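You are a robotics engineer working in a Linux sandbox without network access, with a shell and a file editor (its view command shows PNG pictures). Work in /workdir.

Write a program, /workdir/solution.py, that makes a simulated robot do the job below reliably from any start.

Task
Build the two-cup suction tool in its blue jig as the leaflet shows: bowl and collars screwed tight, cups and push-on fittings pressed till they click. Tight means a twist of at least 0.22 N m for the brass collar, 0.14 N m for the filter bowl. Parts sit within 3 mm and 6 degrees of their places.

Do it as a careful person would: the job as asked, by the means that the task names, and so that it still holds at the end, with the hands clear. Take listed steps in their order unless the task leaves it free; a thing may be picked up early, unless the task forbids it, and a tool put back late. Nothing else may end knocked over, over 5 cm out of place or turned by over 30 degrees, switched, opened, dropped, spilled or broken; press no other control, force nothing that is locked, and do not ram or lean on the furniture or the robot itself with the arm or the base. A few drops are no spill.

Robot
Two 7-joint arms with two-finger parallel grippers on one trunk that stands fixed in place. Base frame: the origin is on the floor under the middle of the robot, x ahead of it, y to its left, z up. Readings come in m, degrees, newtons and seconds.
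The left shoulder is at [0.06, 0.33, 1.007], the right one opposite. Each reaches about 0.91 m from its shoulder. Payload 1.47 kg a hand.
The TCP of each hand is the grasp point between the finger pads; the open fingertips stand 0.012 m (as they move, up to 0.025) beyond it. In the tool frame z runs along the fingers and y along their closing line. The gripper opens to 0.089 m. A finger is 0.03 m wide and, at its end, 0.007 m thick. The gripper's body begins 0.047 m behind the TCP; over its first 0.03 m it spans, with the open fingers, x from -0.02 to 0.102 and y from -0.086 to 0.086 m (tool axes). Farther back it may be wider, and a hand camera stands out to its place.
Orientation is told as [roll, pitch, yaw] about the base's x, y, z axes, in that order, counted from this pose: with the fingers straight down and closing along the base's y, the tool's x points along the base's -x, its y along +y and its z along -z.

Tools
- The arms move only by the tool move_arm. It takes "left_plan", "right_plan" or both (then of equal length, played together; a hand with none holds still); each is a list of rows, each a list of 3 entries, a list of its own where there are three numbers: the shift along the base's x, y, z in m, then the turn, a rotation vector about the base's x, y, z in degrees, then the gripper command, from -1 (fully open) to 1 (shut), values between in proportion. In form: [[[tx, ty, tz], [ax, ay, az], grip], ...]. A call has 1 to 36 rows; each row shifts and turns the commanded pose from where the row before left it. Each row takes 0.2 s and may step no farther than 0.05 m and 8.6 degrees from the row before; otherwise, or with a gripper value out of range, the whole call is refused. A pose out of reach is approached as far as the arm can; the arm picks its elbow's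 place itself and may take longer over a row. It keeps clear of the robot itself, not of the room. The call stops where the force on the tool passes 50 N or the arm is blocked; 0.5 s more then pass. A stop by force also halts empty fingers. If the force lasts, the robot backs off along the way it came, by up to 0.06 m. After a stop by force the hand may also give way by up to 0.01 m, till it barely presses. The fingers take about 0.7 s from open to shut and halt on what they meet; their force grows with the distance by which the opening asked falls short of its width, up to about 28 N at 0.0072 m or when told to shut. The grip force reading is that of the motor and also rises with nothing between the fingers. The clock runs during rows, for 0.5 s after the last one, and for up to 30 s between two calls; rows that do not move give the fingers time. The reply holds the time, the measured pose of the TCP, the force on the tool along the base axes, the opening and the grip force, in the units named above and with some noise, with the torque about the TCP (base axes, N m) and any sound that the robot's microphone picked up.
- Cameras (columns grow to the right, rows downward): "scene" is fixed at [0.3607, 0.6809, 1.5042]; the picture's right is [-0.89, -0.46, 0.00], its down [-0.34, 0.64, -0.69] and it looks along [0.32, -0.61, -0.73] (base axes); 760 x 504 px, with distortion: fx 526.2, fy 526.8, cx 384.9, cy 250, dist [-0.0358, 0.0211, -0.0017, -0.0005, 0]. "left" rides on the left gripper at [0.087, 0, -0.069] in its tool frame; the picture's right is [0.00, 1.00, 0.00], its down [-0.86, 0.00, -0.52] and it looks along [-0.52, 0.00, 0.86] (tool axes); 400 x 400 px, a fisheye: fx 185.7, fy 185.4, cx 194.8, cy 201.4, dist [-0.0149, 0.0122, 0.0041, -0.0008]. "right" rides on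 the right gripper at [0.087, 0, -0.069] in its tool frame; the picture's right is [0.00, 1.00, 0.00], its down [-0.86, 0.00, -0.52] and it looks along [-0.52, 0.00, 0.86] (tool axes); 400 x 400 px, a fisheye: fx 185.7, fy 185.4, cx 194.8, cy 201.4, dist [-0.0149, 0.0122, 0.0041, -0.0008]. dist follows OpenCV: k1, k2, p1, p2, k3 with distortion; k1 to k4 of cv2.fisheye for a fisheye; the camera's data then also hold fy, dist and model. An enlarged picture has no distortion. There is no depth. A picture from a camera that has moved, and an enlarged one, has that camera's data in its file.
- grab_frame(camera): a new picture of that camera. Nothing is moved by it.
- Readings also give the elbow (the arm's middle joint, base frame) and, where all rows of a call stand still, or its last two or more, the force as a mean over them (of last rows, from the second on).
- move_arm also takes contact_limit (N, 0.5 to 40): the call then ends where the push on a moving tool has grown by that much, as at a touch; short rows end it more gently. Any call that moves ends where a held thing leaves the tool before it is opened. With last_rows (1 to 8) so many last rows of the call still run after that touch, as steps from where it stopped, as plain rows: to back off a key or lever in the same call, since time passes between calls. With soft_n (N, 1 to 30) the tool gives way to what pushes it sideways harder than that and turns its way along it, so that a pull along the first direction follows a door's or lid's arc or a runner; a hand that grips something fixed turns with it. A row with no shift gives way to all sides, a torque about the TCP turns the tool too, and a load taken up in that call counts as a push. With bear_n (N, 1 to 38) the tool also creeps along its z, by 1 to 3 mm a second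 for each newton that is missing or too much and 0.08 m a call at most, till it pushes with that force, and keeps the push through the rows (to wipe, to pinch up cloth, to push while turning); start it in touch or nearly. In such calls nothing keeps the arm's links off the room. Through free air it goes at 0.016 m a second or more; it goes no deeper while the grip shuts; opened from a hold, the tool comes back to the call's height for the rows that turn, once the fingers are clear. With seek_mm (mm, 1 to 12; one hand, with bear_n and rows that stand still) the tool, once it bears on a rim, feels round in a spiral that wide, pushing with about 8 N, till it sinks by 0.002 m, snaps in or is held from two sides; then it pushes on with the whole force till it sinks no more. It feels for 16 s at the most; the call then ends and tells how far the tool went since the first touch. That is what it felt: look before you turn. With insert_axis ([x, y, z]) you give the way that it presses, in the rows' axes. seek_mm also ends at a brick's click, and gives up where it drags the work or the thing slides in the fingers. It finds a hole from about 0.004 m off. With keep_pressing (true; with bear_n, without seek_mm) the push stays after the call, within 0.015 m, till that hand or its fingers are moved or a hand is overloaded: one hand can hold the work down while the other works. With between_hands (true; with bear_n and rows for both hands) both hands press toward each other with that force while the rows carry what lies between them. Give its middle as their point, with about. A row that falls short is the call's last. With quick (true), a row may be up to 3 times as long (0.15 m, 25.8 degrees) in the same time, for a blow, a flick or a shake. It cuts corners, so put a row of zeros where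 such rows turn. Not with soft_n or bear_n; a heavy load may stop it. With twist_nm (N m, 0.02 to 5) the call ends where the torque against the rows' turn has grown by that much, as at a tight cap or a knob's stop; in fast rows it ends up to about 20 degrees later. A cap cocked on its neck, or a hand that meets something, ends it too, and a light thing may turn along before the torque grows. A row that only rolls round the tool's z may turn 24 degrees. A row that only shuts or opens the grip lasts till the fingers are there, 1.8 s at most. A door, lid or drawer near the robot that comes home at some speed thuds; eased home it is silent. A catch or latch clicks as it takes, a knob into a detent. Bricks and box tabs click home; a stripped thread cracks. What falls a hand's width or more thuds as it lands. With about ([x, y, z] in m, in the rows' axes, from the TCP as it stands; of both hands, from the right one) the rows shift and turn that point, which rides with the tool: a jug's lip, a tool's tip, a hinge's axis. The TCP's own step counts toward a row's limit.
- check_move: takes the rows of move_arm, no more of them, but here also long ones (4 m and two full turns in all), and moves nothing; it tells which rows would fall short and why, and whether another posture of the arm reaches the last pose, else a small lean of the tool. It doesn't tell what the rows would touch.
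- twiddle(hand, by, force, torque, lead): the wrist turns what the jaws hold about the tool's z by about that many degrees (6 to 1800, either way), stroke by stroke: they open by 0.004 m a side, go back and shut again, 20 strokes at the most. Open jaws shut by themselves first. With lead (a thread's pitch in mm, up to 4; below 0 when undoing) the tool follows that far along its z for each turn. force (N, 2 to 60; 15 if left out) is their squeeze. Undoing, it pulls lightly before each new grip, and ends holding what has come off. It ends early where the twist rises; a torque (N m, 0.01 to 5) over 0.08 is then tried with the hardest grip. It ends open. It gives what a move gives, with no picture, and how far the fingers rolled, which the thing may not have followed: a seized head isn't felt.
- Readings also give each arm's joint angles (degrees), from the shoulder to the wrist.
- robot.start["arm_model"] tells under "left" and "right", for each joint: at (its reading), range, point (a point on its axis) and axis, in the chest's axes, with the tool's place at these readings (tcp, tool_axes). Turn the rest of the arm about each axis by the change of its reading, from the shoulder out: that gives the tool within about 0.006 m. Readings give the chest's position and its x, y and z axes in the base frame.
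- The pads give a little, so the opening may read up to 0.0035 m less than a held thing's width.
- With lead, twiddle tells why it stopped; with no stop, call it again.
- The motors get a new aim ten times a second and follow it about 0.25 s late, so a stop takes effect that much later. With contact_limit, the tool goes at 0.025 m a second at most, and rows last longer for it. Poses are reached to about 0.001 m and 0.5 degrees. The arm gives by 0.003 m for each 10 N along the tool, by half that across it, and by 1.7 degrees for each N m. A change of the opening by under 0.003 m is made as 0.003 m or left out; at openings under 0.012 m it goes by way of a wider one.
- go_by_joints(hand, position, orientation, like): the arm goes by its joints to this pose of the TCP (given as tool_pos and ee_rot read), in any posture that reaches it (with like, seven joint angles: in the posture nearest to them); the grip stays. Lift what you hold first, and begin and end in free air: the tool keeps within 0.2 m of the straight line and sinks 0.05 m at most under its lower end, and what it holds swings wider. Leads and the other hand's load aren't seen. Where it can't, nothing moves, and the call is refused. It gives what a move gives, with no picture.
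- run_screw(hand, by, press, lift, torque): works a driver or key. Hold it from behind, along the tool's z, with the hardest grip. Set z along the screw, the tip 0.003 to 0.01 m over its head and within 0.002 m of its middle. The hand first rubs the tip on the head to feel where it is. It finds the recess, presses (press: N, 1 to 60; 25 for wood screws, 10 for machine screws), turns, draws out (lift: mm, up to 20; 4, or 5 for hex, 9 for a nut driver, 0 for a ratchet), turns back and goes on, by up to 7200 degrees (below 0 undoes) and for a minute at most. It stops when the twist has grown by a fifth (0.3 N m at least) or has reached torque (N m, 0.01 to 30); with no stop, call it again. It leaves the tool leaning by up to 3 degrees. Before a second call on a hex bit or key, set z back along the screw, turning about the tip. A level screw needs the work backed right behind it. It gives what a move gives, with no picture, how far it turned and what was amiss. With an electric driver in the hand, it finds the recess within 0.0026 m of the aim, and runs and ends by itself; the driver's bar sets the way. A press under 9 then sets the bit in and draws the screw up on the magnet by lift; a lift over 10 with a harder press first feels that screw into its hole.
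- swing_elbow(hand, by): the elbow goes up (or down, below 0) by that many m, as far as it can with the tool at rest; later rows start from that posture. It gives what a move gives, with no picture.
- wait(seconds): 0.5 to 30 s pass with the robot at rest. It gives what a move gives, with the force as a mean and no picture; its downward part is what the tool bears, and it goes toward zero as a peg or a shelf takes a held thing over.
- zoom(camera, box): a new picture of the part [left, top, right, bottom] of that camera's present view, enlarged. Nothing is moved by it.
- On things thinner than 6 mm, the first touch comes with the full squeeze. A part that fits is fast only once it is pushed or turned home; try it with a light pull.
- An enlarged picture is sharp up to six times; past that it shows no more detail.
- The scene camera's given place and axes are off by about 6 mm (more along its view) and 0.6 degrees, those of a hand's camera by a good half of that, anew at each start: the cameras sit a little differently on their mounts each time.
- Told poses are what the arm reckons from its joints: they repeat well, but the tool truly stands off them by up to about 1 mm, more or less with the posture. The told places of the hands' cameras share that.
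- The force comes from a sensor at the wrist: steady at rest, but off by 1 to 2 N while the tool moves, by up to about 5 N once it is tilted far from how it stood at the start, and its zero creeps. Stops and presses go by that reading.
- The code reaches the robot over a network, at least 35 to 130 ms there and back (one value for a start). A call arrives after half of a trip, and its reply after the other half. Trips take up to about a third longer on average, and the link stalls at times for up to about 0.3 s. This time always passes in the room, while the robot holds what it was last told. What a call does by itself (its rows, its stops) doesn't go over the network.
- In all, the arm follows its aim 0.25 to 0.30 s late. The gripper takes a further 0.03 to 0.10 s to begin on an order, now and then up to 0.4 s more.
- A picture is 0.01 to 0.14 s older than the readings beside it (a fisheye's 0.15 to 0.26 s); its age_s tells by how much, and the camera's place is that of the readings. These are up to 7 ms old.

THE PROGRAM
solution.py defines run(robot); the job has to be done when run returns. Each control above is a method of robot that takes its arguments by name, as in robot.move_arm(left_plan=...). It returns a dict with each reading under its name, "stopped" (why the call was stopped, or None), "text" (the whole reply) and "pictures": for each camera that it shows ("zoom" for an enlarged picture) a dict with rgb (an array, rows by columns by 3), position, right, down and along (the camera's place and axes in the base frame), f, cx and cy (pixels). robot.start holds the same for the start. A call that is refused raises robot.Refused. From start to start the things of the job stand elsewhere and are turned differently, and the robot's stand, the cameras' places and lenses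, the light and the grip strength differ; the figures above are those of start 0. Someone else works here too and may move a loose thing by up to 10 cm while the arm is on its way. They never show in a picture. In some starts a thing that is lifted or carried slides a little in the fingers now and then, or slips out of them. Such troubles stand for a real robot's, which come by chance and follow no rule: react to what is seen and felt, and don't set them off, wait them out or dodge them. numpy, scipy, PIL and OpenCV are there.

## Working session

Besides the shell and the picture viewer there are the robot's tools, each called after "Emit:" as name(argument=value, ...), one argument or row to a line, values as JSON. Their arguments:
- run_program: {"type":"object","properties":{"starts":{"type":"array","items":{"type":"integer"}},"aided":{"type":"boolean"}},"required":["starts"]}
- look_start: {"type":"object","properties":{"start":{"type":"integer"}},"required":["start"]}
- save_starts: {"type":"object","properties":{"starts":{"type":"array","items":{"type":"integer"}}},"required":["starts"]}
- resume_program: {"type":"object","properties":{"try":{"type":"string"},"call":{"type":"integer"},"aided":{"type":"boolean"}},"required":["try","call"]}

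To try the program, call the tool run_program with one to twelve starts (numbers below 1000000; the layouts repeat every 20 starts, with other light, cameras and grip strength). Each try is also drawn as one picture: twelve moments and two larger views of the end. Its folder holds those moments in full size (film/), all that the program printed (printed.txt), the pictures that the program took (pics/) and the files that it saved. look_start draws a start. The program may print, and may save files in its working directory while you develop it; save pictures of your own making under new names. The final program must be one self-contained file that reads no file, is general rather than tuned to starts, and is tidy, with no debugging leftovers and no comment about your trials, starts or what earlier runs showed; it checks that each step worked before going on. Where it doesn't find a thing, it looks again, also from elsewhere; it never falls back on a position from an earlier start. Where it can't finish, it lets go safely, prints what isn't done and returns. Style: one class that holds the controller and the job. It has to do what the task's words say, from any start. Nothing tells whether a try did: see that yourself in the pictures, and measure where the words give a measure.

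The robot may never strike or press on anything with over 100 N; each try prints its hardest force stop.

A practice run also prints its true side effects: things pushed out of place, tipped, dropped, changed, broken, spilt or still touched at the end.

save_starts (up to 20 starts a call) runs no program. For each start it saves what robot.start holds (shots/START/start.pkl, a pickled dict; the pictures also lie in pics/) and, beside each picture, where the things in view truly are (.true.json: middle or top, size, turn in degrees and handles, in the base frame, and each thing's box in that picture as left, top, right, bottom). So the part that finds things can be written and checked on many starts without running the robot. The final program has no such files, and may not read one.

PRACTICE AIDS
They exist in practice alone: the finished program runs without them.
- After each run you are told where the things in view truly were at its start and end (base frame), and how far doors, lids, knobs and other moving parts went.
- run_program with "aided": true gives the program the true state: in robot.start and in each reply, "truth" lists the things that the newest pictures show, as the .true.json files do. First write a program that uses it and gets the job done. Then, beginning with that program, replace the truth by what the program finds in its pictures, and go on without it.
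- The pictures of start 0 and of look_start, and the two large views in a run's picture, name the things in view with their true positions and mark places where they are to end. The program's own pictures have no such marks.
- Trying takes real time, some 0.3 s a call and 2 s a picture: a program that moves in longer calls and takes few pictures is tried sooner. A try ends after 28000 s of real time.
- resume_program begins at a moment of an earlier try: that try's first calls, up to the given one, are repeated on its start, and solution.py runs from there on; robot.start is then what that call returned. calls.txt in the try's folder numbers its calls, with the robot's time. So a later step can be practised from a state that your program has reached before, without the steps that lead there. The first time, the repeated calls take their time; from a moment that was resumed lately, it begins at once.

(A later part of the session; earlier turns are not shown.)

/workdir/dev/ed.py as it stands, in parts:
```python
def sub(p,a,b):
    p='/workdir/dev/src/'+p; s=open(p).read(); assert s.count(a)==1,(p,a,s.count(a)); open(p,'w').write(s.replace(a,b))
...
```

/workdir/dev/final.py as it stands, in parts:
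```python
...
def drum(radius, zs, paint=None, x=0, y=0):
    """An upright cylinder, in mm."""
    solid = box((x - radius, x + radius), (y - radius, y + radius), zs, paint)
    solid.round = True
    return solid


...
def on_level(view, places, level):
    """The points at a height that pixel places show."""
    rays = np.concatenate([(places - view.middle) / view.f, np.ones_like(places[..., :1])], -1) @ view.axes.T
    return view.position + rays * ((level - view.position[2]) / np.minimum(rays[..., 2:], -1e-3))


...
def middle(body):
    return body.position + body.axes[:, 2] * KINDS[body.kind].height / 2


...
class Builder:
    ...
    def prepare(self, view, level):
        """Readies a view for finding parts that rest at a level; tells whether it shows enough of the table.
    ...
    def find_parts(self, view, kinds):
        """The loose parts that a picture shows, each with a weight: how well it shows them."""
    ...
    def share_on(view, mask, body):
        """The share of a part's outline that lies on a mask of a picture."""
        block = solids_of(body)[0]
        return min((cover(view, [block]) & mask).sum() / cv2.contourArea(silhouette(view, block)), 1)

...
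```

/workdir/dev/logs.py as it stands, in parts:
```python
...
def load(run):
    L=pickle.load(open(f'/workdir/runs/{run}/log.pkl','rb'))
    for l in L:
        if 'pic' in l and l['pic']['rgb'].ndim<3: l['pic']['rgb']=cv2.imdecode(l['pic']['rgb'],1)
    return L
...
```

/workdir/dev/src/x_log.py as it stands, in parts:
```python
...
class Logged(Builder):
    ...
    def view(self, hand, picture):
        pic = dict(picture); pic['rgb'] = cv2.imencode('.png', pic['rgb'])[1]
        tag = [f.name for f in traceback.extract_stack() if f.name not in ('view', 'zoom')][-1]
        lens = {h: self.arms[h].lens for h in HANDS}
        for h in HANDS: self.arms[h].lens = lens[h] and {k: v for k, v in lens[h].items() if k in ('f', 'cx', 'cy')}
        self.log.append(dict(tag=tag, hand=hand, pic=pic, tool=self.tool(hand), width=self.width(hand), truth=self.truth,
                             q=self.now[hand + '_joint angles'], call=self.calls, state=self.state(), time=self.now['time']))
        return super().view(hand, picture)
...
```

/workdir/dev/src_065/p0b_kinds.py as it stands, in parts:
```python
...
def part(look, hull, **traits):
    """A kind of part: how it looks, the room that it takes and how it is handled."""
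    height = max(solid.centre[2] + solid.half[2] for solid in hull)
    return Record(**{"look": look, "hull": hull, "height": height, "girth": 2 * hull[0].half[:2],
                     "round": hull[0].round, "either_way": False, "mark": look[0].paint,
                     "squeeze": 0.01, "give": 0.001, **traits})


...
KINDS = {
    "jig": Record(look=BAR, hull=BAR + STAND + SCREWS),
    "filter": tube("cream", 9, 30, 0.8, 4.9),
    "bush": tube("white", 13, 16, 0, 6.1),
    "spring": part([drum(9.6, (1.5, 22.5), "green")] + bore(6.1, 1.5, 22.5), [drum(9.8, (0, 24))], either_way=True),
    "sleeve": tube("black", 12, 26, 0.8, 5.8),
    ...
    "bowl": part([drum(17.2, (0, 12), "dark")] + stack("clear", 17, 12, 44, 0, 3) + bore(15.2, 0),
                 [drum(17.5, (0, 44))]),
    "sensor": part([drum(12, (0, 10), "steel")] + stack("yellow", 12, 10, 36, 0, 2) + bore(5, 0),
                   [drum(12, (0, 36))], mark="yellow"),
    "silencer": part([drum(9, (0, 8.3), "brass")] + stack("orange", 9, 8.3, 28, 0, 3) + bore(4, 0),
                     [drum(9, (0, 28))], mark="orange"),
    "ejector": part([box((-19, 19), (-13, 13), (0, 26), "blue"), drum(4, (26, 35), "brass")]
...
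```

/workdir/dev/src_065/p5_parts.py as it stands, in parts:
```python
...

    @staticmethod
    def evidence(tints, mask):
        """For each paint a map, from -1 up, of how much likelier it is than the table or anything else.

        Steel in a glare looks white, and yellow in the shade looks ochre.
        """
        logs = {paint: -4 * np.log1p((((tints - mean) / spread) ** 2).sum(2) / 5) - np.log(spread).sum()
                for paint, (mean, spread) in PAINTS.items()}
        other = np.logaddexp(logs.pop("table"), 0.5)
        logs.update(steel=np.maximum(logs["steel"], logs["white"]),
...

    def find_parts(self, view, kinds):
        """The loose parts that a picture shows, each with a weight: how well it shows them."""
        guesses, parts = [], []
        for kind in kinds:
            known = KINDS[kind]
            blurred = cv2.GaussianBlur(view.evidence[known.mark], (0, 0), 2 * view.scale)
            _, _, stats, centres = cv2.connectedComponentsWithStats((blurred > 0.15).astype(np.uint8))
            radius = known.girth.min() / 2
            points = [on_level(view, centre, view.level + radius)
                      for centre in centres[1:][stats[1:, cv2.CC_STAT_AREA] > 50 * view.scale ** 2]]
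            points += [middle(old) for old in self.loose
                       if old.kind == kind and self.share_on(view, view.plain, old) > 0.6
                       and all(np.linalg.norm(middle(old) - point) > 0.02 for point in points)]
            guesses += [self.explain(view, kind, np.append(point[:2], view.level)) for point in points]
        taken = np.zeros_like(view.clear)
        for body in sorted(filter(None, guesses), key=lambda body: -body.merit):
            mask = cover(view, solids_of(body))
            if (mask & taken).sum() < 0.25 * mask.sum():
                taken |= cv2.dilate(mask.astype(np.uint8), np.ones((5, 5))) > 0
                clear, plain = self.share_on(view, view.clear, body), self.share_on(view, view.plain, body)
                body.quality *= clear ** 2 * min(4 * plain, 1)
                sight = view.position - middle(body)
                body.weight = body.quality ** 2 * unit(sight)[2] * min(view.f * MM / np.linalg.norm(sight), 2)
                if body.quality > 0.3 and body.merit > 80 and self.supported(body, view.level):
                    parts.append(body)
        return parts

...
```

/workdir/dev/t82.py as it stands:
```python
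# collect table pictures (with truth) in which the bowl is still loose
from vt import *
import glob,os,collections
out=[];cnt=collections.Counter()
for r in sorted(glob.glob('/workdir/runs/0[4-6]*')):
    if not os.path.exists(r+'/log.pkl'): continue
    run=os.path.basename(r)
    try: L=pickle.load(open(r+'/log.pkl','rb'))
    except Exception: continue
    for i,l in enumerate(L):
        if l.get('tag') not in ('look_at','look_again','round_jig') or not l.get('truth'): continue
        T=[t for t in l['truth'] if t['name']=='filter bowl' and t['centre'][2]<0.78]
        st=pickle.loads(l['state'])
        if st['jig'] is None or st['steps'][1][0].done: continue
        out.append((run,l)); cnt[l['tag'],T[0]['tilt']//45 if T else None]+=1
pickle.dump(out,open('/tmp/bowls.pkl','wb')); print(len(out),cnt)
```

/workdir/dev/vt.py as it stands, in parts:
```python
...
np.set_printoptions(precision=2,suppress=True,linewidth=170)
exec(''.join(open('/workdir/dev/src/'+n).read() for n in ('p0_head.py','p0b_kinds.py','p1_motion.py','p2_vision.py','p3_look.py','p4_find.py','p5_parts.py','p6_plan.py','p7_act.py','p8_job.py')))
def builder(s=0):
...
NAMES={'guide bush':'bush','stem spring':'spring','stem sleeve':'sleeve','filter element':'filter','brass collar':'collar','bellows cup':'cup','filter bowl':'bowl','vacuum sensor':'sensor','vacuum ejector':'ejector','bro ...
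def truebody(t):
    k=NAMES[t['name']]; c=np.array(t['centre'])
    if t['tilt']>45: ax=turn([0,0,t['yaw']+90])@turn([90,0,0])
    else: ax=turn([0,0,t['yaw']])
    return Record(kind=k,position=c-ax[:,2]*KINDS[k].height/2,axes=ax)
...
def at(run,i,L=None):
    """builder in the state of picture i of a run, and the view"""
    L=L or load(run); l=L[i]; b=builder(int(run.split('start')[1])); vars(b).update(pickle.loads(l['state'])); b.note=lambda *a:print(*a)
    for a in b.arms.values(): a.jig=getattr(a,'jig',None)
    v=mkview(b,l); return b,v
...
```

Emit:
run_program(
  starts=[205,204,202,130,131,133,136,138],
  aided=true,
)

```text
start 205: the program ran to its end; ended at 202 s after 133 calls; force stops 0; side effects: none; picture: runs/067_start205/film.png
truly, at the start (base frame, m): guide bush middle [0.826, 0.32, 0.748], turned 10.0 degrees; stem spring middle [0.447, 0.238, 0.752], turned 0.0 degrees; stem sleeve middle [0.651, 0.425, 0.753], turned -67.0 degrees; guide bush middle [0.474, -0.18, 0.748], turned 83.0 degrees; stem spring middle [0.565, -0.003, 0.752], turned 62.0 degrees; stem sleeve middle [0.742, -0.369, 0.753], turned -83.0 degrees; filter element middle [0.551, 0.392, 0.755], turned -24.0 degrees; brass collar middle [0.506, 0.251, 0.746], turned -6.0 degrees; bellows cup middle [0.499, 0.165, 0.752], turned -179.0 degrees; brass collar middle [0.553, -0.225, 0.746], turned 122.0 degrees; bellows cup middle [0.662, -0.214, 0.752], turned -172.0 degrees; filter bowl middle [0.521, -0.089, 0.757], turned -66.0 degrees; vacuum sensor middle [0.58, 0.119, 0.752], turned -155.0 degrees; vacuum ejector middle [0.582, 0.059, 0.753], turned -111.0 degrees; bronze silencer middle [0.554, -0.316, 0.749], turned -51.0 degrees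; tool bar middle [0.68, 0.04, 0.825], turned -90.0 degrees
truly, at the end (base frame, m): guide bush middle [0.826, 0.32, 0.748], turned 10.0 degrees; stem spring middle [0.447, 0.238, 0.752], turned 0.0 degrees; stem sleeve middle [0.651, 0.425, 0.753], turned -67.0 degrees; guide bush middle [0.474, -0.18, 0.748], turned 83.0 degrees; stem spring middle [0.565, -0.003, 0.752], turned 62.0 degrees; stem sleeve middle [0.742, -0.369, 0.753], turned -83.0 degrees; filter element middle [0.551, 0.392, 0.755], turned -24.0 degrees; brass collar middle [0.506, 0.251, 0.746], turned -6.0 degrees; bellows cup middle [0.499, 0.165, 0.752], turned -179.0 degrees; brass collar middle [0.553, -0.225, 0.746], turned 122.0 degrees; bellows cup middle [0.662, -0.214, 0.752], turned -172.0 degrees; filter bowl middle [0.577, -0.08, 0.762], turned 120.0 degrees; vacuum sensor middle [0.58, 0.119, 0.752], turned -155.0 degrees; vacuum ejector middle [0.582, 0.059, 0.753], turned -111.0 degrees; bronze silencer middle [0.554, -0.316, 0.749], turned -51.0 degrees; tool bar middle [0.68, 0.04, 0.825], turned -90.0 degrees

start 204: the program ran to its end; ended at 221 s after 149 calls; force stops 0; side effects: none; picture: runs/067_start204/film.png
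truly, at the start (base frame, m): guide bush middle [0.543, 0.186, 0.748], turned -25.0 degrees; stem spring middle [0.529, -0.027, 0.752], turned -34.0 degrees; stem sleeve middle [0.778, 0.137, 0.753], turned -3.0 degrees; guide bush middle [0.584, -0.032, 0.748], turned -171.0 degrees; stem spring middle [0.586, -0.315, 0.752], turned 97.0 degrees; stem sleeve middle [0.515, -0.24, 0.753], turned -41.0 degrees; filter element middle [0.564, 0.133, 0.755], turned -13.0 degrees; brass collar middle [0.594, 0.352, 0.746], turned 127.0 degrees; bellows cup middle [0.662, 0.473, 0.752], turned -31.0 degrees; brass collar middle [0.657, -0.341, 0.746], turned -42.0 degrees; bellows cup middle [0.489, -0.36, 0.752], turned 64.0 degrees; filter bowl middle [0.52, 0.355, 0.757], turned 118.0 degrees; vacuum sensor middle [0.783, -0.053, 0.752], turned 80.0 degrees; vacuum ejector middle [0.698, -0.189, 0.753], turned -117.0 degrees; bronze silencer middle [0.565, -0.173, 0.749], turned 166.0 degrees; tool bar middle [0.68, 0.04, 0.825], turned -90.0 degrees
truly, at the end (base frame, m): guide bush middle [0.543, 0.186, 0.748], turned -25.0 degrees; stem spring middle [0.529, -0.027, 0.752], turned -34.0 degrees; stem sleeve middle [0.778, 0.137, 0.753], turned -3.0 degrees; guide bush middle [0.584, -0.032, 0.748], turned -171.0 degrees; stem spring middle [0.586, -0.315, 0.752], turned 97.0 degrees; stem sleeve middle [0.515, -0.24, 0.753], turned -41.0 degrees; filter element middle [0.583, 0.207, 0.755], turned -12.0 degrees; brass collar middle [0.594, 0.352, 0.746], turned 127.0 degrees; bellows cup middle [0.662, 0.473, 0.752], turned -31.0 degrees; brass collar middle [0.657, -0.341, 0.746], turned -42.0 degrees; bellows cup middle [0.489, -0.36, 0.752], turned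 64.0 degrees; filter bowl middle [0.575, 0.055, 0.762], turned -101.0 degrees; vacuum sensor middle [0.783, -0.053, 0.752], turned 80.0 degrees; vacuum ejector middle [0.698, -0.189, 0.753], turned -117.0 degrees; bronze silencer middle [0.565, -0.173, 0.749], turned 166.0 degrees; tool bar middle [0.68, 0.04, 0.825], turned -90.0 degrees

start 202: the program ran to its end; ended at 256 s after 150 calls; force stops 0; side effects: none; picture: runs/067_start202/film.png
truly, at the start (base frame, m): guide bush middle [0.638, 0.445, 0.748], turned -87.0 degrees; stem spring middle [0.55, 0.32, 0.752], turned 62.0 degrees; stem sleeve middle [0.723, 0.432, 0.753], turned -174.0 degrees; guide bush middle [0.57, -0.148, 0.748], turned 36.0 degrees; stem spring middle [0.571, 0.16, 0.752], turned -35.0 degrees; stem sleeve middle [0.809, -0.052, 0.753], turned -137.0 degrees; filter element middle [0.616, 0.265, 0.755], turned -177.0 degrees; brass collar middle [0.676, 0.253, 0.746], turned -146.0 degrees; bellows cup middle [0.641, 0.37, 0.752], turned -135.0 degrees; brass collar middle [0.619, 0.104, 0.746], turned -71.0 degrees; bellows cup middle [0.654, -0.094, 0.752], turned 50.0 degrees; filter bowl middle [0.859, 0.288, 0.757], turned -49.0 degrees; vacuum sensor middle [0.689, 0.15, 0.752], turned -126.0 degrees; vacuum ejector middle [0.751, -0.121, 0.753], turned -83.0 degrees; bronze silencer middle [0.677, 0.081, 0.749], turned 101.0 degrees
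truly, at the end (base frame, m): guide bush middle [0.638, 0.445, 0.748], turned -87.0 degrees; stem spring middle [0.55, 0.32, 0.752], turned 62.0 degrees; stem sleeve middle [0.723, 0.432, 0.753], turned -174.0 degrees; guide bush middle [0.57, -0.148, 0.748], turned 36.0 degrees; stem spring middle [0.571, 0.16, 0.752], turned -35.0 degrees; stem sleeve middle [0.809, -0.052, 0.753], turned -137.0 degrees; filter element middle [0.616, 0.265, 0.755], turned -177.0 degrees; brass collar middle [0.676, 0.253, 0.746], turned -146.0 degrees; bellows cup middle [0.641, 0.37, 0.752], turned -135.0 degrees; brass collar middle [0.619, 0.104, 0.746], turned -71.0 degrees; bellows cup middle [0.654, -0.094, 0.752], turned 50.0 degrees; filter bowl middle [0.645, 0.049, 0.757], turned 170.0 degrees; vacuum sensor middle [0.689, 0.15, 0.752], turned -126.0 degrees; vacuum ejector middle [0.751, -0.121, 0.753], turned -83.0 degrees; bronze silencer middle [0.677, 0.081, 0.749], turned 101.0 degrees; tool bar middle [0.78, 0.14, 0.825], turned -90.0 degrees

start 130: the program ran to its end; ended at 254 s after 162 calls; force stops 0; side effects: none; picture: runs/067_start130/film.png
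truly, at the start (base frame, m): guide bush middle [0.477, 0.441, 0.748], turned 143.0 degrees; stem spring middle [0.679, 0.522, 0.752], turned 108.0 degrees; stem sleeve middle [0.624, 0.292, 0.753], turned 35.0 degrees; guide bush middle [0.484, -0.317, 0.748], turned -96.0 degrees; stem spring middle [0.679, -0.17, 0.752], turned 167.0 degrees; stem sleeve middle [0.762, -0.096, 0.753], turned -65.0 degrees; filter element middle [0.449, 0.048, 0.755], turned 65.0 degrees; brass collar middle [0.547, 0.11, 0.746], turned -180.0 degrees; bellows cup middle [0.714, 0.323, 0.752], turned -81.0 degrees; brass collar middle [0.566, -0.167, 0.746], turned 27.0 degrees; bellows cup middle [0.676, -0.285, 0.752], turned 111.0 degrees; filter bowl middle [0.501, 0.262, 0.757], turned -5.0 degrees; vacuum sensor middle [0.577, -0.266, 0.752], turned 166.0 degrees; vacuum ejector middle [0.543, 0.34, 0.753], turned 159.0 degrees; bronze silencer middle [0.515, -0.254, 0.749], turned -18.0 degrees; tool bar middle [0.68, 0.09, 0.825], turned -90.0 degrees
truly, at the end (base frame, m): guide bush middle [0.477, 0.441, 0.748], turned 143.0 degrees; stem spring middle [0.679, 0.522, 0.752], turned 108.0 degrees; stem sleeve middle [0.624, 0.292, 0.753], turned 35.0 degrees; guide bush middle [0.484, -0.317, 0.748], turned -96.0 degrees; stem spring middle [0.679, -0.17, 0.752], turned 167.0 degrees; stem sleeve middle [0.762, -0.096, 0.753], turned -65.0 degrees; filter element middle [0.449, 0.048, 0.755], turned 65.0 degrees; brass collar middle [0.547, 0.11, 0.746], turned -180.0 degrees; bellows cup middle [0.714, 0.323, 0.752], turned -81.0 degrees; brass collar middle [0.566, -0.167, 0.746], turned 27.0 degrees; bellows cup middle [0.676, -0.285, 0.752], turned 111.0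 degrees; filter bowl middle [0.566, -0.029, 0.762], turned 110.0 degrees; vacuum sensor middle [0.577, -0.266, 0.752], turned 166.0 degrees; vacuum ejector middle [0.543, 0.34, 0.753], turned 159.0 degrees; bronze silencer middle [0.515, -0.254, 0.749], turned -18.0 degrees; tool bar middle [0.68, 0.09, 0.825], turned -90.0 degrees

start 131: the program ran to its end; ended at 259 s after 164 calls; force stops 0; side effects: none; picture: runs/067_start131/film.png
truly, at the start (base frame, m): guide bush middle [0.589, 0.539, 0.748], turned -170.0 degrees; stem spring middle [0.537, 0.358, 0.752], turned -35.0 degrees; stem sleeve middle [0.607, 0.437, 0.753], turned -6.0 degrees; guide bush middle [0.565, -0.137, 0.748], turned 80.0 degrees; stem spring middle [0.467, -0.051, 0.752], turned -164.0 degrees; stem sleeve middle [0.734, -0.236, 0.753], turned -164.0 degrees; filter element middle [0.5, 0.115, 0.755], turned -11.0 degrees; brass collar middle [0.512, 0.498, 0.746], turned -88.0 degrees; bellows cup middle [0.783, 0.418, 0.752], turned 105.0 degrees; brass collar middle [0.489, 0.059, 0.746], turned 105.0 degrees; bellows cup middle [0.733, -0.079, 0.752], turned 131.0 degrees; filter bowl middle [0.549, -0.079, 0.757], turned 25.0 degrees; vacuum sensor middle [0.799, 0.192, 0.752], turned -57.0 degrees; vacuum ejector middle [0.607, -0.188, 0.753], turned 98.0 degrees; bronze silencer middle [0.595, 0.094, 0.749], turned 21.0 degrees
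truly, at the end (base frame, m): guide bush middle [0.589, 0.539, 0.748], turned -170.0 degrees; stem spring middle [0.537, 0.358, 0.752], turned -35.0 degrees; stem sleeve middle [0.607, 0.437, 0.753], turned -6.0 degrees; guide bush middle [0.565, -0.137, 0.748], turned 80.0 degrees; stem spring middle [0.467, -0.051, 0.752], turned -164.0 degrees; stem sleeve middle [0.734, -0.236, 0.753], turned -164.0 degrees; filter element middle [0.5, 0.115, 0.755], turned -11.0 degrees; brass collar middle [0.512, 0.498, 0.746], turned -88.0 degrees; bellows cup middle [0.783, 0.418, 0.752], turned 105.0 degrees; brass collar middle [0.489, 0.059, 0.746], turned 105.0 degrees; bellows cup middle [0.733, -0.079, 0.752], turned 131.0 degrees; filter bowl middle [0.579, -0.054, 0.762], turned -134.0 degrees; vacuum sensor middle [0.799, 0.192, 0.752], turned -57.0 degrees; vacuum ejector middle [0.607, -0.188, 0.753], turned 98.0 degrees; bronze silencer middle [0.595, 0.094, 0.749], turned 21.0 degrees; tool bar middle [0.68, 0.14, 0.825], turned -90.0 degrees

start 133: the program ran to its end; ended at 268 s after 166 calls; force stops 0; side effects: none; picture: runs/067_start133/film.png
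truly, at the start (base frame, m): guide bush middle [0.798, 0.011, 0.748], turned -144.0 degrees; stem spring middle [0.476, 0.1, 0.752], turned -116.0 degrees; stem sleeve middle [0.725, 0.376, 0.753], turned -129.0 degrees; guide bush middle [0.477, -0.044, 0.748], turned -131.0 degrees; stem spring middle [0.514, -0.137, 0.752], turned 178.0 degrees; stem sleeve middle [0.666, -0.222, 0.753], turned 61.0 degrees; filter element middle [0.591, 0.186, 0.755], turned 153.0 degrees; brass collar middle [0.572, 0.266, 0.746], turned 5.0 degrees; bellows cup middle [0.496, 0.251, 0.752], turned -74.0 degrees; brass collar middle [0.497, -0.333, 0.746], turned 42.0 degrees; bellows cup middle [0.702, -0.294, 0.752], turned 167.0 degrees; filter bowl middle [0.556, -0.005, 0.757], turned -26.0 degrees; vacuum sensor middle [0.589, -0.254, 0.752], turned -126.0 degrees; vacuum ejector middle [0.597, 0.07, 0.753], turned -51.0 degrees; bronze silencer middle [0.642, -0.398, 0.749], turned -41.0 degrees
truly, at the end (base frame, m): guide bush middle [0.798, 0.011, 0.748], turned -144.0 degrees; stem spring middle [0.476, 0.1, 0.752], turned -116.0 degrees; stem sleeve middle [0.725, 0.376, 0.753], turned -129.0 degrees; guide bush middle [0.477, -0.044, 0.748], turned -131.0 degrees; stem spring middle [0.514, -0.137, 0.752], turned 178.0 degrees; stem sleeve middle [0.666, -0.222, 0.753], turned 61.0 degrees; filter element middle [0.591, 0.186, 0.755], turned 153.0 degrees; brass collar middle [0.572, 0.266, 0.746], turned 5.0 degrees; bellows cup middle [0.496, 0.251, 0.752], turned -74.0 degrees; brass collar middle [0.497, -0.333, 0.746], turned 42.0 degrees; bellows cup middle [0.702, -0.294, 0.752], turned 167.0 degrees; filter bowl middle [0.577, -0.022, 0.762],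 turned 66.0 degrees; vacuum sensor middle [0.589, -0.254, 0.752], turned -126.0 degrees; vacuum ejector middle [0.597, 0.07, 0.753], turned -51.0 degrees; bronze silencer middle [0.642, -0.398, 0.749], turned -41.0 degrees; tool bar middle [0.68, 0.04, 0.825], turned -90.0 degrees

start 136: the program ran to its end; ended at 210 s after 130 calls; force stops 0; side effects: none; picture: runs/067_start136/film.png
truly, at the start (base frame, m): guide bush middle [0.541, 0.078, 0.748], turned -157.0 degrees; stem spring middle [0.438, 0.378, 0.752], turned 176.0 degrees; stem sleeve middle [0.578, 0.494, 0.753], turned 51.0 degrees; guide bush middle [0.443, -0.248, 0.748], turned 62.0 degrees; stem spring middle [0.586, -0.196, 0.752], turned 28.0 degrees; stem sleeve middle [0.547, -0.147, 0.753], turned -93.0 degrees; filter element middle [0.458, -0.125, 0.755], turned 156.0 degrees; brass collar middle [0.488, 0.447, 0.746], turned 117.0 degrees; bellows cup middle [0.73, 0.396, 0.752], turned 159.0 degrees; brass collar middle [0.743, -0.098, 0.746], turned -68.0 degrees; bellows cup middle [0.746, -0.01, 0.752], turned 0.0 degrees; filter bowl middle [0.627, 0.35, 0.757], turned 90.0 degrees; vacuum sensor middle [0.744, 0.105, 0.752], turned 100.0 degrees; vacuum ejector middle [0.464, 0.041, 0.753], turned -174.0 degrees; bronze silencer middle [0.771, -0.201, 0.749], turned -18.0 degrees; tool bar middle [0.63, 0.09, 0.825], turned -90.0 degrees
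truly, at the end (base frame, m): guide bush middle [0.541, 0.078, 0.748], turned -157.0 degrees; stem spring middle [0.438, 0.378, 0.752], turned 176.0 degrees; stem sleeve middle [0.578, 0.494, 0.753], turned 51.0 degrees; guide bush middle [0.443, -0.248, 0.748], turned 62.0 degrees; stem spring middle [0.586, -0.196, 0.752], turned 28.0 degrees; stem sleeve middle [0.547, -0.147, 0.753], turned -93.0 degrees; filter element middle [0.458, -0.125, 0.755], turned 156.0 degrees; brass collar middle [0.488, 0.447, 0.746], turned 117.0 degrees; bellows cup middle [0.73, 0.396, 0.752], turned 159.0 degrees; brass collar middle [0.743, -0.098, 0.746], turned -68.0 degrees; bellows cup middle [0.746, -0.01, 0.752], turned 0.0 degrees; filter bowl middle [0.526, 0.149, 0.762], turned -80.0 degrees; vacuum sensor middle [0.744, 0.105, 0.752], turned 100.0 degrees; vacuum ejector middle [0.464, 0.041, 0.753], turned -174.0 degrees; bronze silencer middle [0.771, -0.201, 0.749], turned -18.0 degrees; tool bar middle [0.63, 0.09, 0.825], turned -90.0 degrees

start 138: the program ran to its end; ended at 212 s after 142 calls; force stops 0; side effects: none; picture: runs/067_start138/film.png
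truly, at the start (base frame, m): guide bush middle [0.591, 0.465, 0.748], turned -17.0 degrees; stem spring middle [0.6, 0.102, 0.752], turned -72.0 degrees; stem sleeve middle [0.502, 0.476, 0.753], turned -62.0 degrees; guide bush middle [0.506, 0.08, 0.748], turned -164.0 degrees; stem spring middle [0.577, -0.035, 0.752], turned 86.0 degrees; stem sleeve middle [0.768, 0.083, 0.753], turned 161.0 degrees; filter element middle [0.514, -0.065, 0.755], turned 97.0 degrees; brass collar middle [0.69, 0.328, 0.746], turned 78.0 degrees; bellows cup middle [0.56, 0.279, 0.752], turned -117.0 degrees; brass collar middle [0.778, -0.022, 0.746], turned -14.0 degrees; bellows cup middle [0.591, -0.221, 0.752], turned -109.0 degrees; filter bowl middle [0.53, 0.358, 0.757], turned 106.0 degrees; vacuum sensor middle [0.628, 0.389, 0.752], turned 178.0 degrees; vacuum ejector middle [0.602, -0.089, 0.753], turned 103.0 degrees; bronze silencer middle [0.542, 0.141, 0.749], turned 12.0 degrees; tool bar middle [0.68, 0.09, 0.825], turned -90.0 degrees
truly, at the end (base frame, m): guide bush middle [0.591, 0.465, 0.748], turned -17.0 degrees; stem spring middle [0.6, 0.102, 0.752], turned -72.0 degrees; stem sleeve middle [0.502, 0.476, 0.753], turned -62.0 degrees; guide bush middle [0.506, 0.08, 0.748], turned -164.0 degrees; stem spring middle [0.577, -0.035, 0.752], turned 86.0 degrees; stem sleeve middle [0.768, 0.083, 0.753], turned 161.0 degrees; filter element middle [0.514, -0.065, 0.755], turned 97.0 degrees; brass collar middle [0.69, 0.328, 0.746], turned 78.0 degrees; bellows cup middle [0.56, 0.279, 0.752], turned -117.0 degrees; brass collar middle [0.778, -0.022, 0.746], turned -14.0 degrees; bellows cup middle [0.591, -0.221, 0.752], turned -109.0 degrees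; filter bowl middle [0.575, 0.031, 0.762], turned -100.0 degrees; vacuum sensor middle [0.628, 0.389, 0.752], turned 178.0 degrees; vacuum ejector middle [0.602, -0.089, 0.753], turned 103.0 degrees; bronze silencer middle [0.542, 0.141, 0.749], turned 12.0 degrees; tool bar middle [0.68, 0.09, 0.825], turned -90.0 degrees
```

```bash
cd /workdir/dev; grep -h "TROUBLE\|LEANT\|MISFIND\|HUNT\|STOP" ../runs/067*/notes.txt | cut -c1-200; grep " move \|SLID\|slide" ../runs/067_start202/notes.txt | cut -c1-200; python3 t82.py; cat > t83.py <<'E'
from vt import *
from multiprocessing import Pool
import collections
C=pickle.load(open('/tmp/bowls.pkl','rb'))
def job(i):
    run,l=C[i]; l=dict(l); l['pic']=dict(l['pic']); l['pic']['rgb']=cv2.imdecode(l['pic']['rgb'],1)
    b,v=at(run,0,[l]); b.loose=[]
    if not b.prepare(v,0.74): return None
    T=[t for t in l['truth'] if t['name'] in NAMES]
    t0=time.process_time(); P=b.find_parts(v,['bowl','bush','sleeve','sensor','filter']); dt=time.process_time()-t0
    bad=[]
    for p in P:
        t=min(T,key=lambda t:np.linalg.norm(middle(p)-t['centre']))
        if NAMES[t['name']]!=p.kind or np.linalg.norm(middle(p)-t['centre'])>0.008: bad.append((p.kind,NAMES[t['name']],round(np.linalg.norm(middle(p)-t['centre']),3),round(p.quality,2),round(p.merit),middle(p)))
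    seen=[]
    for t in T:
        if NAMES[t['name']] in('bowl','bush') and t['centre'][2]<0.77:
            tb=truebody(t)
            if (middle(tb)-v.position)@v.axes[:,2]>0 and b.share_on(v,v.plain,tb)>0.85:
                seen.append((NAMES[t['name']],round(t['tilt']/90),any(p.kind==tb.kind and np.linalg.norm(middle(p)-t['centre'])<0.008 for p in P)))
    return i,run,l['tag'],seen,bad,dt
if __name__=='__main__':
    idx=[i for i in range(len(C)) if C[i][0].startswith(tuple(sys.argv[1].split(',')))]
    R=[r for r in Pool(2).map(job,idx,4) if r]
    cnt=collections.Counter(s for r in R for s in r[3]); print(sorted(cnt.items())); print('time',np.mean([r[5] for r in R]))
    print('missed',[(r[0],s[:2]) for r in R for s in r[3] if not s[2]])
    for r in R:
        for x in r[4]: print(r[0],r[1],r[2],x)
E
time python3 t83.py 067,064
```

```text
107 170 MISFIND 29 bowl filter bowl [-5.122  3.246  0.   ] 0.836 0.517
35 53 MISFIND 12 spring stem spring [-1.659 -2.835 -2.2  ] 0.857 0.285
66 97 MISFIND 23 ejector vacuum ejector [ 2.466 -7.262  0.   ] 0.794 0.409
120 189 MISFIND 32 silencer bronze silencer [ 5.442 -0.945  5.   ] 0.863 0.478
117 190 MISFIND 31 bowl filter bowl [ 3.378 -1.912  0.   ] 0.678 0.434
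128 208 MISFIND 34 bowl brass collar [-33.686 -23.544  16.   ] 0.379 0.077
62 92 MISFIND 21 bowl bellows cup [  6.591 -44.122  10.   ] 0.343 0.086
98 154 MISFIND 28 bowl brass collar [10.914 41.092 11.5  ] 0.324 0.107
107 169 MISFIND 30 sleeve filter bowl [  9.165  -4.343 -10.   ] 0.688 0.322
124 202 MISFIND 33 bowl brass collar [10.868 41.141 11.5  ] 0.333 0.102
127 205 MISFIND 34 sleeve filter bowl [  4.381 -11.071 -10.   ] 0.694 0.25
26 43 MISFIND 9 spring stem spring [-3.382 -1.117 -2.2  ] 0.498 0.139
90 139 MISFIND 27 bowl filter bowl [-5.706 -1.171  0.   ] 0.924 0.612
97 150 MISFIND 29 bowl filter bowl [-4.064 -1.321  0.   ] 0.875 0.561
101 155 MISFIND 30 silencer bronze silencer [-0.261 -3.579  0.   ] 0.859 0.576
101 155 MISFIND 30 bowl filter bowl [-1.85 -3.48  0.  ] 0.941 0.82
98 164 HUNT bowl [0.681 0.005 0.757]
103 176 HUNTED True [([0.645, 0.049, 0.757], 91)]
67 96 MISFIND 23 silencer bronze silencer [-0.71  -4.359  0.   ] 0.807 0.375
92 139 MISFIND 27 bush filter bowl [ 4.34  -1.314 -9.   ] 0.789 0.449
98 148 MISFIND 29 bush filter bowl [-4.093  0.024 -9.   ] 0.494 0.178
110 164 MISFIND 32 bowl filter bowl [ 0.721 -0.579 -4.5  ] 0.624 0.247
27 43 MISFIND 9 sleeve vacuum sensor [10.12 -1.29  1.  ] 0.452 0.145
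88 132 MISFIND 27 bush filter bowl [ 1.654 -0.579 -9.   ] 0.816 0.473
91 136 MISFIND 28 bowl filter bowl [ 1.588 -4.148  0.   ] 0.89 0.615
97 145 MISFIND 30 bush filter bowl [-2.661  0.313 -9.   ] 0.696 0.436
100 149 MISFIND 31 bowl filter bowl [-3.5   -4.173  0.   ] 0.75 0.403
69 105 move left bowl [  0.863   0.286   0.781 145.327  30.   ] [  0.68    0.001   0.781 100.     30.   ] 25.418
76 120 move left bowl [  0.863   0.285   0.781 145.526  25.   ] [ 0.679  0.     0.781 80.    25.   ] 23.11
88 144 slide [-3  0  0  0  0  0] 1.0
92 151 move right bowl [  0.676  -0.006   0.77   65.267 -30.   ] [  0.67    0.013   0.774 140.     60.   ] 3.726
1082 Counter({('look_at', 2): 668, ('look_again', 2): 242, ('look_at', 0): 99, ('look_again', 0): 67, ('look_at', None): 3, ('round_jig', 2): 3})
[(('bowl', 0, False), 42), (('bowl', 0, True), 55), (('bowl', 1, False), 3), (('bowl', 1, True), 86), (('bush', 0, False), 2), (('bush', 0, True), 194)]
time 0.4351113516349695
missed [(771, ('bowl', 1)), (829, ('bush', 0)), (885, ('bowl', 1)), (910, ('bowl', 0)), (911, ('bowl', 0)), (912, ('bowl', 0)), (915, ('bowl', 0)), (916, ('bowl', 0)), (917, ('bowl', 0)), (918, ('bowl', 0)), (934, ('bowl', 0)), (935, ('bowl', 0)), (936, ('bowl', 0)), (937, ('bowl', 0)), (943, ('bowl', 0)), (944, ('bowl', 0)), (957, ('bowl', 0)), (958, ('bowl', 0)), (960, ('bowl', 0)), (962, ('bowl', 0)), (966, ('bowl', 0)), (998, ('bowl', 0)), (999, ('bowl', 0)), (1000, ('bowl', 0)), (1002, ('bowl', 0)), (1004, ('bowl', 0)), (1005, ('bowl', 0)), (1006, ('bowl', 0)), (1007, ('bowl', 0)), (1010, ('bowl', 0)), (1011, ('bowl', 0)), (1022, ('bowl', 1)), (1025, ('bush', 0)), (1045, ('bowl', 0)), (1046, ('bowl', 0)), (1047, ('bowl', 0)), (1048, ('bowl', 0)), (1049, ('bowl', 0)), (1051, ('bowl', 0)), (1052, ('bowl', 0)), (1055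, ('bowl', 0)), (1056, ('bowl', 0)), (1057, ('bowl', 0)), (1068, ('bowl', 0)), (1070, ('bowl', 0)), (1071, ('bowl', 0)), (1080, ('bowl', 0))]
763 064_start112 look_at ('sensor', 'collar', np.float64(0.015), np.float64(0.62), 277, array([ 0.53, -0.21,  0.76]))
774 064_start113 look_at ('sensor', 'collar', np.float64(0.008), np.float64(0.52), 224, array([ 0.49, -0.33,  0.75]))
779 064_start114 look_at ('sensor', 'collar', np.float64(0.017), np.float64(0.65), 452, array([0.53, 0.22, 0.76]))
782 064_start114 look_at ('bush', 'collar', np.float64(0.013), np.float64(0.6), 409, array([0.51, 0.21, 0.75]))
783 064_start114 look_at ('sensor', 'collar', np.float64(0.016), np.float64(0.6), 211, array([ 0.55, -0.11,  0.76]))
791 064_start115 look_at ('sensor', 'collar', np.float64(0.015), np.float64(0.61), 165, array([0.7 , 0.51, 0.76]))
800 064_start115 look_at ('bush', 'bush', np.float64(0.01), np.float64(0.65), 424, array([0.6 , 0.39, 0.75]))
804 064_start116 look_at ('sensor', 'sensor', np.float64(0.009), np.float64(0.8), 715, array([0.74, 0.11, 0.76]))
806 064_start116 look_at ('filter', 'collar', np.float64(0.005), np.float64(0.53), 505, array([0.49, 0.45, 0.75]))
822 064_start117 look_at ('sensor', 'collar', np.float64(0.016), np.float64(0.49), 154, array([ 0.51, -0.32,  0.76]))
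828 064_start118 look_at ('sensor', 'collar', np.float64(0.019), np.float64(0.58), 185, array([ 0.77, -0.01,  0.76]))
828 064_start118 look_at ('sleeve', 'cup', np.float64(0.037), np.float64(0.59), 114, array([0.57, 0.25, 0.75]))
830 064_start118 look_at ('sensor', 'collar', np.float64(0.008), np.float64(0.52), 374, array([0.69, 0.32, 0.75]))
831 064_start118 look_at ('sensor', 'collar', np.float64(0.015), np.float64(0.54), 109, array([0.69, 0.32, 0.76]))
841 064_start119 look_at ('sensor', 'collar', np.float64(0.015), np.float64(0.6), 228, array([0.71, 0.47, 0.76]))
846 064_start119 look_at ('sensor', 'collar', np.float64(0.014), np.float64(0.69), 287, array([ 0.49, -0.1 ,  0.76]))
858 064_start120 look_at ('sensor', 'collar', np.float64(0.008), np.float64(0.46), 152, array([ 0.78, -0.12,  0.75]))
863 064_start121 look_at ('filter', 'collar', np.float64(0.011), np.float64(0.57), 652, array([0.76, 0.45, 0.75]))
864 064_start121 look_at ('sensor', 'collar', np.float64(0.009), np.float64(0.35), 343, array([0.77, 0.44, 0.75]))
865 064_start121 look_at ('sleeve', 'bowl', np.float64(0.016), np.float64(0.5), 605, array([0.76, 0.14, 0.75]))
866 064_start121 look_at ('sensor', 'collar', np.float64(0.008), np.float64(0.49), 532, array([ 0.57, -0.05,  0.75]))
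869 064_start121 look_at ('filter', 'collar', np.float64(0.012), np.float64(0.59), 521, array([ 0.56, -0.05,  0.75]))
875 064_start122 look_at ('sleeve', 'sensor', np.float64(0.009), np.float64(0.4), 250, array([0.7 , 0.15, 0.75]))
875 064_start122 look_at ('sensor', 'collar', np.float64(0.014), np.float64(0.58), 181, array([0.68, 0.25, 0.76]))
888 064_start123 look_at ('sensor', 'collar', np.float64(0.014), np.float64(0.58), 563, array([0.56, 0.12, 0.75]))
904 067_start130 look_at ('sensor', 'collar', np.float64(0.008), np.float64(0.41), 434, array([ 0.56, -0.17,  0.75]))
905 067_start130 look_at ('filter', 'collar', np.float64(0.009), np.float64(0.67), 533, array([ 0.57, -0.18,  0.75]))
910 067_start130 look_at ('bush', 'bowl', np.float64(0.013), np.float64(0.74), 293, array([ 0.57, -0.03,  0.75]))
910 067_start130 look_at ('sensor', 'collar', np.float64(0.017), np.float64(0.6), 142, array([ 0.56, -0.16,  0.76]))
912 067_start130 look_at ('bush', 'bowl', np.float64(0.013), np.float64(0.83), 362, array([ 0.58, -0.03,  0.75]))
912 067_start130 look_at ('sensor', 'collar', np.float64(0.015), np.float64(0.58), 114, array([ 0.57, -0.16,  0.76]))
913 067_start130 look_at ('bush', 'collar', np.float64(0.013), np.float64(0.64), 498, array([0.54, 0.11, 0.75]))
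914 067_start130 look_at ('bush', 'collar', np.float64(0.013), np.float64(0.63), 542, array([0.55, 0.1 , 0.75]))
914 067_start130 look_at ('sensor', 'collar', np.float64(0.018), np.float64(0.6), 379, array([ 0.56, -0.16,  0.76]))
925 067_start131 look_at ('filter', 'collar', np.float64(0.01), np.float64(0.55), 254, array([0.52, 0.5 , 0.75]))
926 067_start131 look_at ('sensor', 'collar', np.float64(0.015), np.float64(0.6), 275, array([0.49, 0.07, 0.76]))
935 067_start131 look_at ('sensor', 'collar', np.float64(0.014), np.float64(0.55), 82, array([0.49, 0.05, 0.76]))
936 067_start131 look_at ('sensor', 'collar', np.float64(0.014), np.float64(0.62), 222, array([0.49, 0.05, 0.76]))
941 067_start131 look_at ('sensor', 'collar', np.float64(0.015), np.float64(0.48), 280, array([0.49, 0.05, 0.76]))
944 067_start131 look_at ('sensor', 'collar', np.float64(0.014), np.float64(0.62), 176, array([0.49, 0.07, 0.76]))
954 067_start133 look_at ('sensor', 'collar', np.float64(0.019), np.float64(0.54), 276, array([ 0.49, -0.32,  0.76]))
960 067_start133 look_at ('bush', 'bowl', np.float64(0.013), np.float64(0.44), 213, array([ 0.59, -0.03,  0.75]))
962 067_start133 look_at ('bowl', 'collar', np.float64(0.044), np.float64(0.38), 242, array([0.54, 0.24, 0.76]))
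973 067_start136 look_at ('filter', 'collar', np.float64(0.012), np.float64(0.64), 593, array([0.5 , 0.45, 0.75]))
975 067_start136 look_at ('bowl', 'cup', np.float64(0.046), np.float64(0.34), 145, array([ 0.75, -0.05,  0.76]))
981 067_start136 look_at ('bowl', 'collar', np.float64(0.044), np.float64(0.32), 151, array([ 0.75, -0.06,  0.76]))
983 067_start136 look_at ('sleeve', 'bowl', np.float64(0.014), np.float64(0.69), 794, array([0.54, 0.14, 0.75]))
986 067_start136 look_at ('bowl', 'collar', np.float64(0.044), np.float64(0.33), 539, array([ 0.75, -0.06,  0.76]))
987 067_start136 look_at ('sleeve', 'bowl', np.float64(0.016), np.float64(0.69), 690, array([0.53, 0.14, 0.75]))
989 067_start138 look_at ('sensor', 'collar', np.float64(0.017), np.float64(0.57), 169, array([ 0.77, -0.01,  0.76]))
991 067_start138 look_at ('sensor', 'collar', np.float64(0.01), np.float64(0.4), 225, array([0.69, 0.32, 0.75]))
993 067_start138 look_at ('filter', 'collar', np.float64(0.01), np.float64(0.47), 465, array([ 0.77, -0.03,  0.75]))
998 067_start138 look_at ('sensor', 'collar', np.float64(0.015), np.float64(0.56), 234, array([ 0.77, -0.01,  0.76]))
999 067_start138 look_at ('sensor', 'collar', np.float64(0.015), np.float64(0.66), 292, array([ 0.77, -0.02,  0.76]))
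1000 067_start138 look_at ('sensor', 'collar', np.float64(0.016), np.float64(0.49), 144, array([ 0.77, -0.03,  0.76]))
1004 067_start138 look_at ('sensor', 'collar', np.float64(0.015), np.float64(0.55), 165, array([ 0.77, -0.03,  0.76]))
1005 067_start138 look_at ('bush', 'bowl', np.float64(0.014), np.float64(0.69), 472, array([0.57, 0.02, 0.75]))
1006 067_start138 look_at ('sensor', 'collar', np.float64(0.022), np.float64(0.58), 212, array([0.69, 0.31, 0.76]))
1006 067_start138 look_at ('sensor', 'collar', np.float64(0.015), np.float64(0.58), 192, array([ 0.77, -0.02,  0.76]))
1007 067_start138 look_at ('bush', 'bowl', np.float64(0.011), np.float64(0.87), 843, array([0.58, 0.02, 0.75]))
1007 067_start138 look_at ('sensor', 'collar', np.float64(0.019), np.float64(0.51), 266, array([ 0.76, -0.02,  0.76]))
1010 067_start138 look_at ('sensor', 'collar', np.float64(0.012), np.float64(0.6), 276, array([0.69, 0.32, 0.75]))
1010 067_start138 look_at ('sensor', 'collar', np.float64(0.015), np.float64(0.57), 241, array([ 0.77, -0.02,  0.76]))
1011 067_start138 look_at ('sensor', 'collar', np.float64(0.014), np.float64(0.5), 124, array([ 0.77, -0.03,  0.76]))
1012 067_start202 look_at ('sensor', 'collar', np.float64(0.015), np.float64(0.55), 131, array([0.68, 0.25, 0.76]))
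1015 067_start202 look_at ('bush', 'collar', np.float64(0.002), np.float64(0.33), 441, array([0.68, 0.25, 0.75]))
1024 067_start202 look_at ('filter', 'collar', np.float64(0.012), np.float64(0.59), 294, array([0.63, 0.1 , 0.75]))
1028 067_start202 look_at ('sensor', 'collar', np.float64(0.017), np.float64(0.51), 107, array([0.63, 0.09, 0.75]))
1029 067_start202 look_at ('sensor', 'collar', np.float64(0.009), np.float64(0.58), 169, array([0.68, 0.25, 0.75]))
1033 067_start202 look_at ('filter', 'collar', np.float64(0.009), np.float64(0.64), 590, array([0.61, 0.1 , 0.75]))
1035 067_start202 look_at ('bush', 'collar', np.float64(0.015), np.float64(0.63), 363, array([0.62, 0.09, 0.75]))
1035 067_start202 look_at ('filter', 'collar', np.float64(0.011), np.float64(0.5), 284, array([0.61, 0.11, 0.75]))
1045 067_start204 look_at ('bush', 'bowl', np.float64(0.01), np.float64(0.79), 294, array([0.58, 0.05, 0.75]))
1047 067_start204 look_at ('bush', 'bowl', np.float64(0.01), np.float64(0.49), 174, array([0.57, 0.06, 0.75]))
1055 067_start204 look_at ('bush', 'bowl', np.float64(0.012), np.float64(0.66), 353, array([0.57, 0.05, 0.75]))
1059 067_start205 look_at ('sleeve', 'sensor', np.float64(0.01), np.float64(0.45), 301, array([0.59, 0.12, 0.75]))
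1064 067_start205 look_at ('sensor', 'collar', np.float64(0.007), np.float64(0.5), 298, array([ 0.55, -0.22,  0.75]))
1065 067_start205 look_at ('filter', 'collar', np.float64(0.009), np.float64(0.6), 181, array([ 0.56, -0.23,  0.75]))
1068 067_start205 look_at ('bush', 'bowl', np.float64(0.009), np.float64(0.82), 647, array([ 0.58, -0.08,  0.75]))
1069 067_start205 look_at ('sensor', 'collar', np.float64(0.014), np.float64(0.55), 98, array([ 0.56, -0.22,  0.76]))
1071 067_start205 look_at ('bush', 'bowl', np.float64(0.009), np.float64(0.7), 576, array([ 0.57, -0.08,  0.75]))
1071 067_start205 look_at ('sensor', 'collar', np.float64(0.015), np.float64(0.62), 310, array([ 0.55, -0.22,  0.76]))
1076 067_start205 look_at ('sensor', 'collar', np.float64(0.017), np.float64(0.51), 198, array([ 0.56, -0.22,  0.76]))
1079 067_start205 look_at ('sensor', 'collar', np.float64(0.014), np.float64(0.62), 172, array([ 0.55, -0.22,  0.76]))
1081 067_start205 look_at ('sensor', 'collar', np.float64(0.014), np.float64(0.58), 112, array([ 0.56, -0.22,  0.76]))
real	1m28.931s
user	2m47.292s
sys	0m8.164s
```

```bash
cd /workdir/dev; python3 - <<'E'
import sys; sys.path.insert(0,'.')
from ed import *
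sub('p0b_kinds.py','"either_way": False, "mark": look[0].paint,','"either_way": False, "marks": [look[0].paint],')
sub('p0b_kinds.py','mark="yellow"','marks=["yellow"]')
sub('p0b_kinds.py','mark="orange"','marks=["orange"]')
sub('p0b_kinds.py','[drum(17.5, (0, 44))]),','[drum(17.5, (0, 44))], marks=["dark", "clear"]),')
sub('p5_parts.py','''            known = KINDS[kind]
            blurred = cv2.GaussianBlur(view.evidence[known.mark], (0, 0), 2 * view.scale)
            _, _, stats, centres = cv2.connectedComponentsWithStats((blurred > 0.15).astype(np.uint8))
            radius = known.girth.min() / 2
            points = [on_level(view, centre, view.level + radius)
                      for centre in centres[1:][stats[1:, cv2.CC_STAT_AREA] > 50 * view.scale ** 2]]
''','''            points = [on_level(view, centre, view.level + KINDS[kind].girth.min() / 2)
                      for paint in KINDS[kind].marks for centre in self.patches(view, paint)]
''')
sub('p5_parts.py','''    def find_parts(self, view, kinds):
''','''    @staticmethod
    def patches(view, paint):
        """The middles, in pixels, of the patches of a paint that are large enough to belong to a part."""
        blurred = cv2.GaussianBlur(view.evidence[paint], (0, 0), 2 * view.scale)
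        _, _, stats, centres = cv2.connectedComponentsWithStats((blurred > 0.15).astype(np.uint8))
        return centres[1:][stats[1:, cv2.CC_STAT_AREA] > 50 * view.scale ** 2]

    def find_parts(self, view, kinds):
''')
E
grep -n "\.mark\b" src/p*.py; sed -i "s/b.find_parts(v,\['bowl','bush','sleeve','sensor','filter'\])/b.find_parts(v,list(COUNTS))/; s/>0.008: bad/>0.012: bad/" t83.py; time python3 t83.py 067,064
```

```text
[(('bowl', 0, False), 7), (('bowl', 0, True), 90), (('bowl', 1, True), 89), (('bush', 0, False), 2), (('bush', 0, True), 194)]
time 1.0695702937208587
missed [(829, ('bush', 0)), (910, ('bowl', 0)), (912, ('bowl', 0)), (960, ('bowl', 0)), (1007, ('bowl', 0)), (1025, ('bush', 0)), (1045, ('bowl', 0)), (1068, ('bowl', 0)), (1071, ('bowl', 0))]
782 064_start114 look_at ('bush', 'collar', np.float64(0.013), np.float64(0.6), 409, array([0.51, 0.21, 0.75]))
865 064_start121 look_at ('sleeve', 'bowl', np.float64(0.016), np.float64(0.5), 605, array([0.76, 0.14, 0.75]))
875 064_start122 look_at ('sleeve', 'sensor', np.float64(0.009), np.float64(0.4), 250, array([0.7 , 0.15, 0.75]))
910 067_start130 look_at ('bush', 'bowl', np.float64(0.013), np.float64(0.74), 293, array([ 0.57, -0.03,  0.75]))
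912 067_start130 look_at ('bush', 'bowl', np.float64(0.013), np.float64(0.83), 362, array([ 0.58, -0.03,  0.75]))
913 067_start130 look_at ('bush', 'collar', np.float64(0.013), np.float64(0.64), 498, array([0.54, 0.11, 0.75]))
914 067_start130 look_at ('bush', 'collar', np.float64(0.013), np.float64(0.63), 542, array([0.55, 0.1 , 0.75]))
960 067_start133 look_at ('bush', 'bowl', np.float64(0.013), np.float64(0.44), 213, array([ 0.59, -0.03,  0.75]))
962 067_start133 look_at ('bowl', 'collar', np.float64(0.044), np.float64(0.38), 242, array([0.54, 0.24, 0.76]))
975 067_start136 look_at ('bowl', 'cup', np.float64(0.046), np.float64(0.34), 145, array([ 0.75, -0.05,  0.76]))
981 067_start136 look_at ('bowl', 'collar', np.float64(0.044), np.float64(0.32), 151, array([ 0.75, -0.06,  0.76]))
983 067_start136 look_at ('sleeve', 'bowl', np.float64(0.014), np.float64(0.69), 794, array([0.54, 0.14, 0.75]))
986 067_start136 look_at ('bowl', 'collar', np.float64(0.044), np.float64(0.34), 549, array([ 0.75, -0.06,  0.76]))
987 067_start136 look_at ('sleeve', 'bowl', np.float64(0.016), np.float64(0.69), 690, array([0.53, 0.14, 0.75]))
1007 067_start138 look_at ('bush', 'bowl', np.float64(0.011), np.float64(0.87), 843, array([0.58, 0.02, 0.75]))
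1012 067_start202 look_at ('bowl', 'collar', np.float64(0.044), np.float64(0.38), 136, array([0.69, 0.21, 0.76]))
1015 067_start202 look_at ('bush', 'collar', np.float64(0.002), np.float64(0.33), 441, array([0.68, 0.25, 0.75]))
1035 067_start202 look_at ('bush', 'collar', np.float64(0.015), np.float64(0.63), 363, array([0.62, 0.09, 0.75]))
1035 067_start202 look_at ('filter', 'collar', np.float64(0.011), np.float64(0.5), 284, array([0.61, 0.11, 0.75]))
1045 067_start204 look_at ('bush', 'bowl', np.float64(0.01), np.float64(0.79), 294, array([0.58, 0.05, 0.75]))
1059 067_start205 look_at ('sleeve', 'sensor', np.float64(0.01), np.float64(0.45), 301, array([0.59, 0.12, 0.75]))
1068 067_start205 look_at ('bush', 'bowl', np.float64(0.009), np.float64(0.82), 647, array([ 0.58, -0.08,  0.75]))
1071 067_start205 look_at ('bush', 'bowl', np.float64(0.009), np.float64(0.7), 576, array([ 0.57, -0.08,  0.75]))
real	3m14.624s
user	6m16.297s
sys	0m8.560s
```

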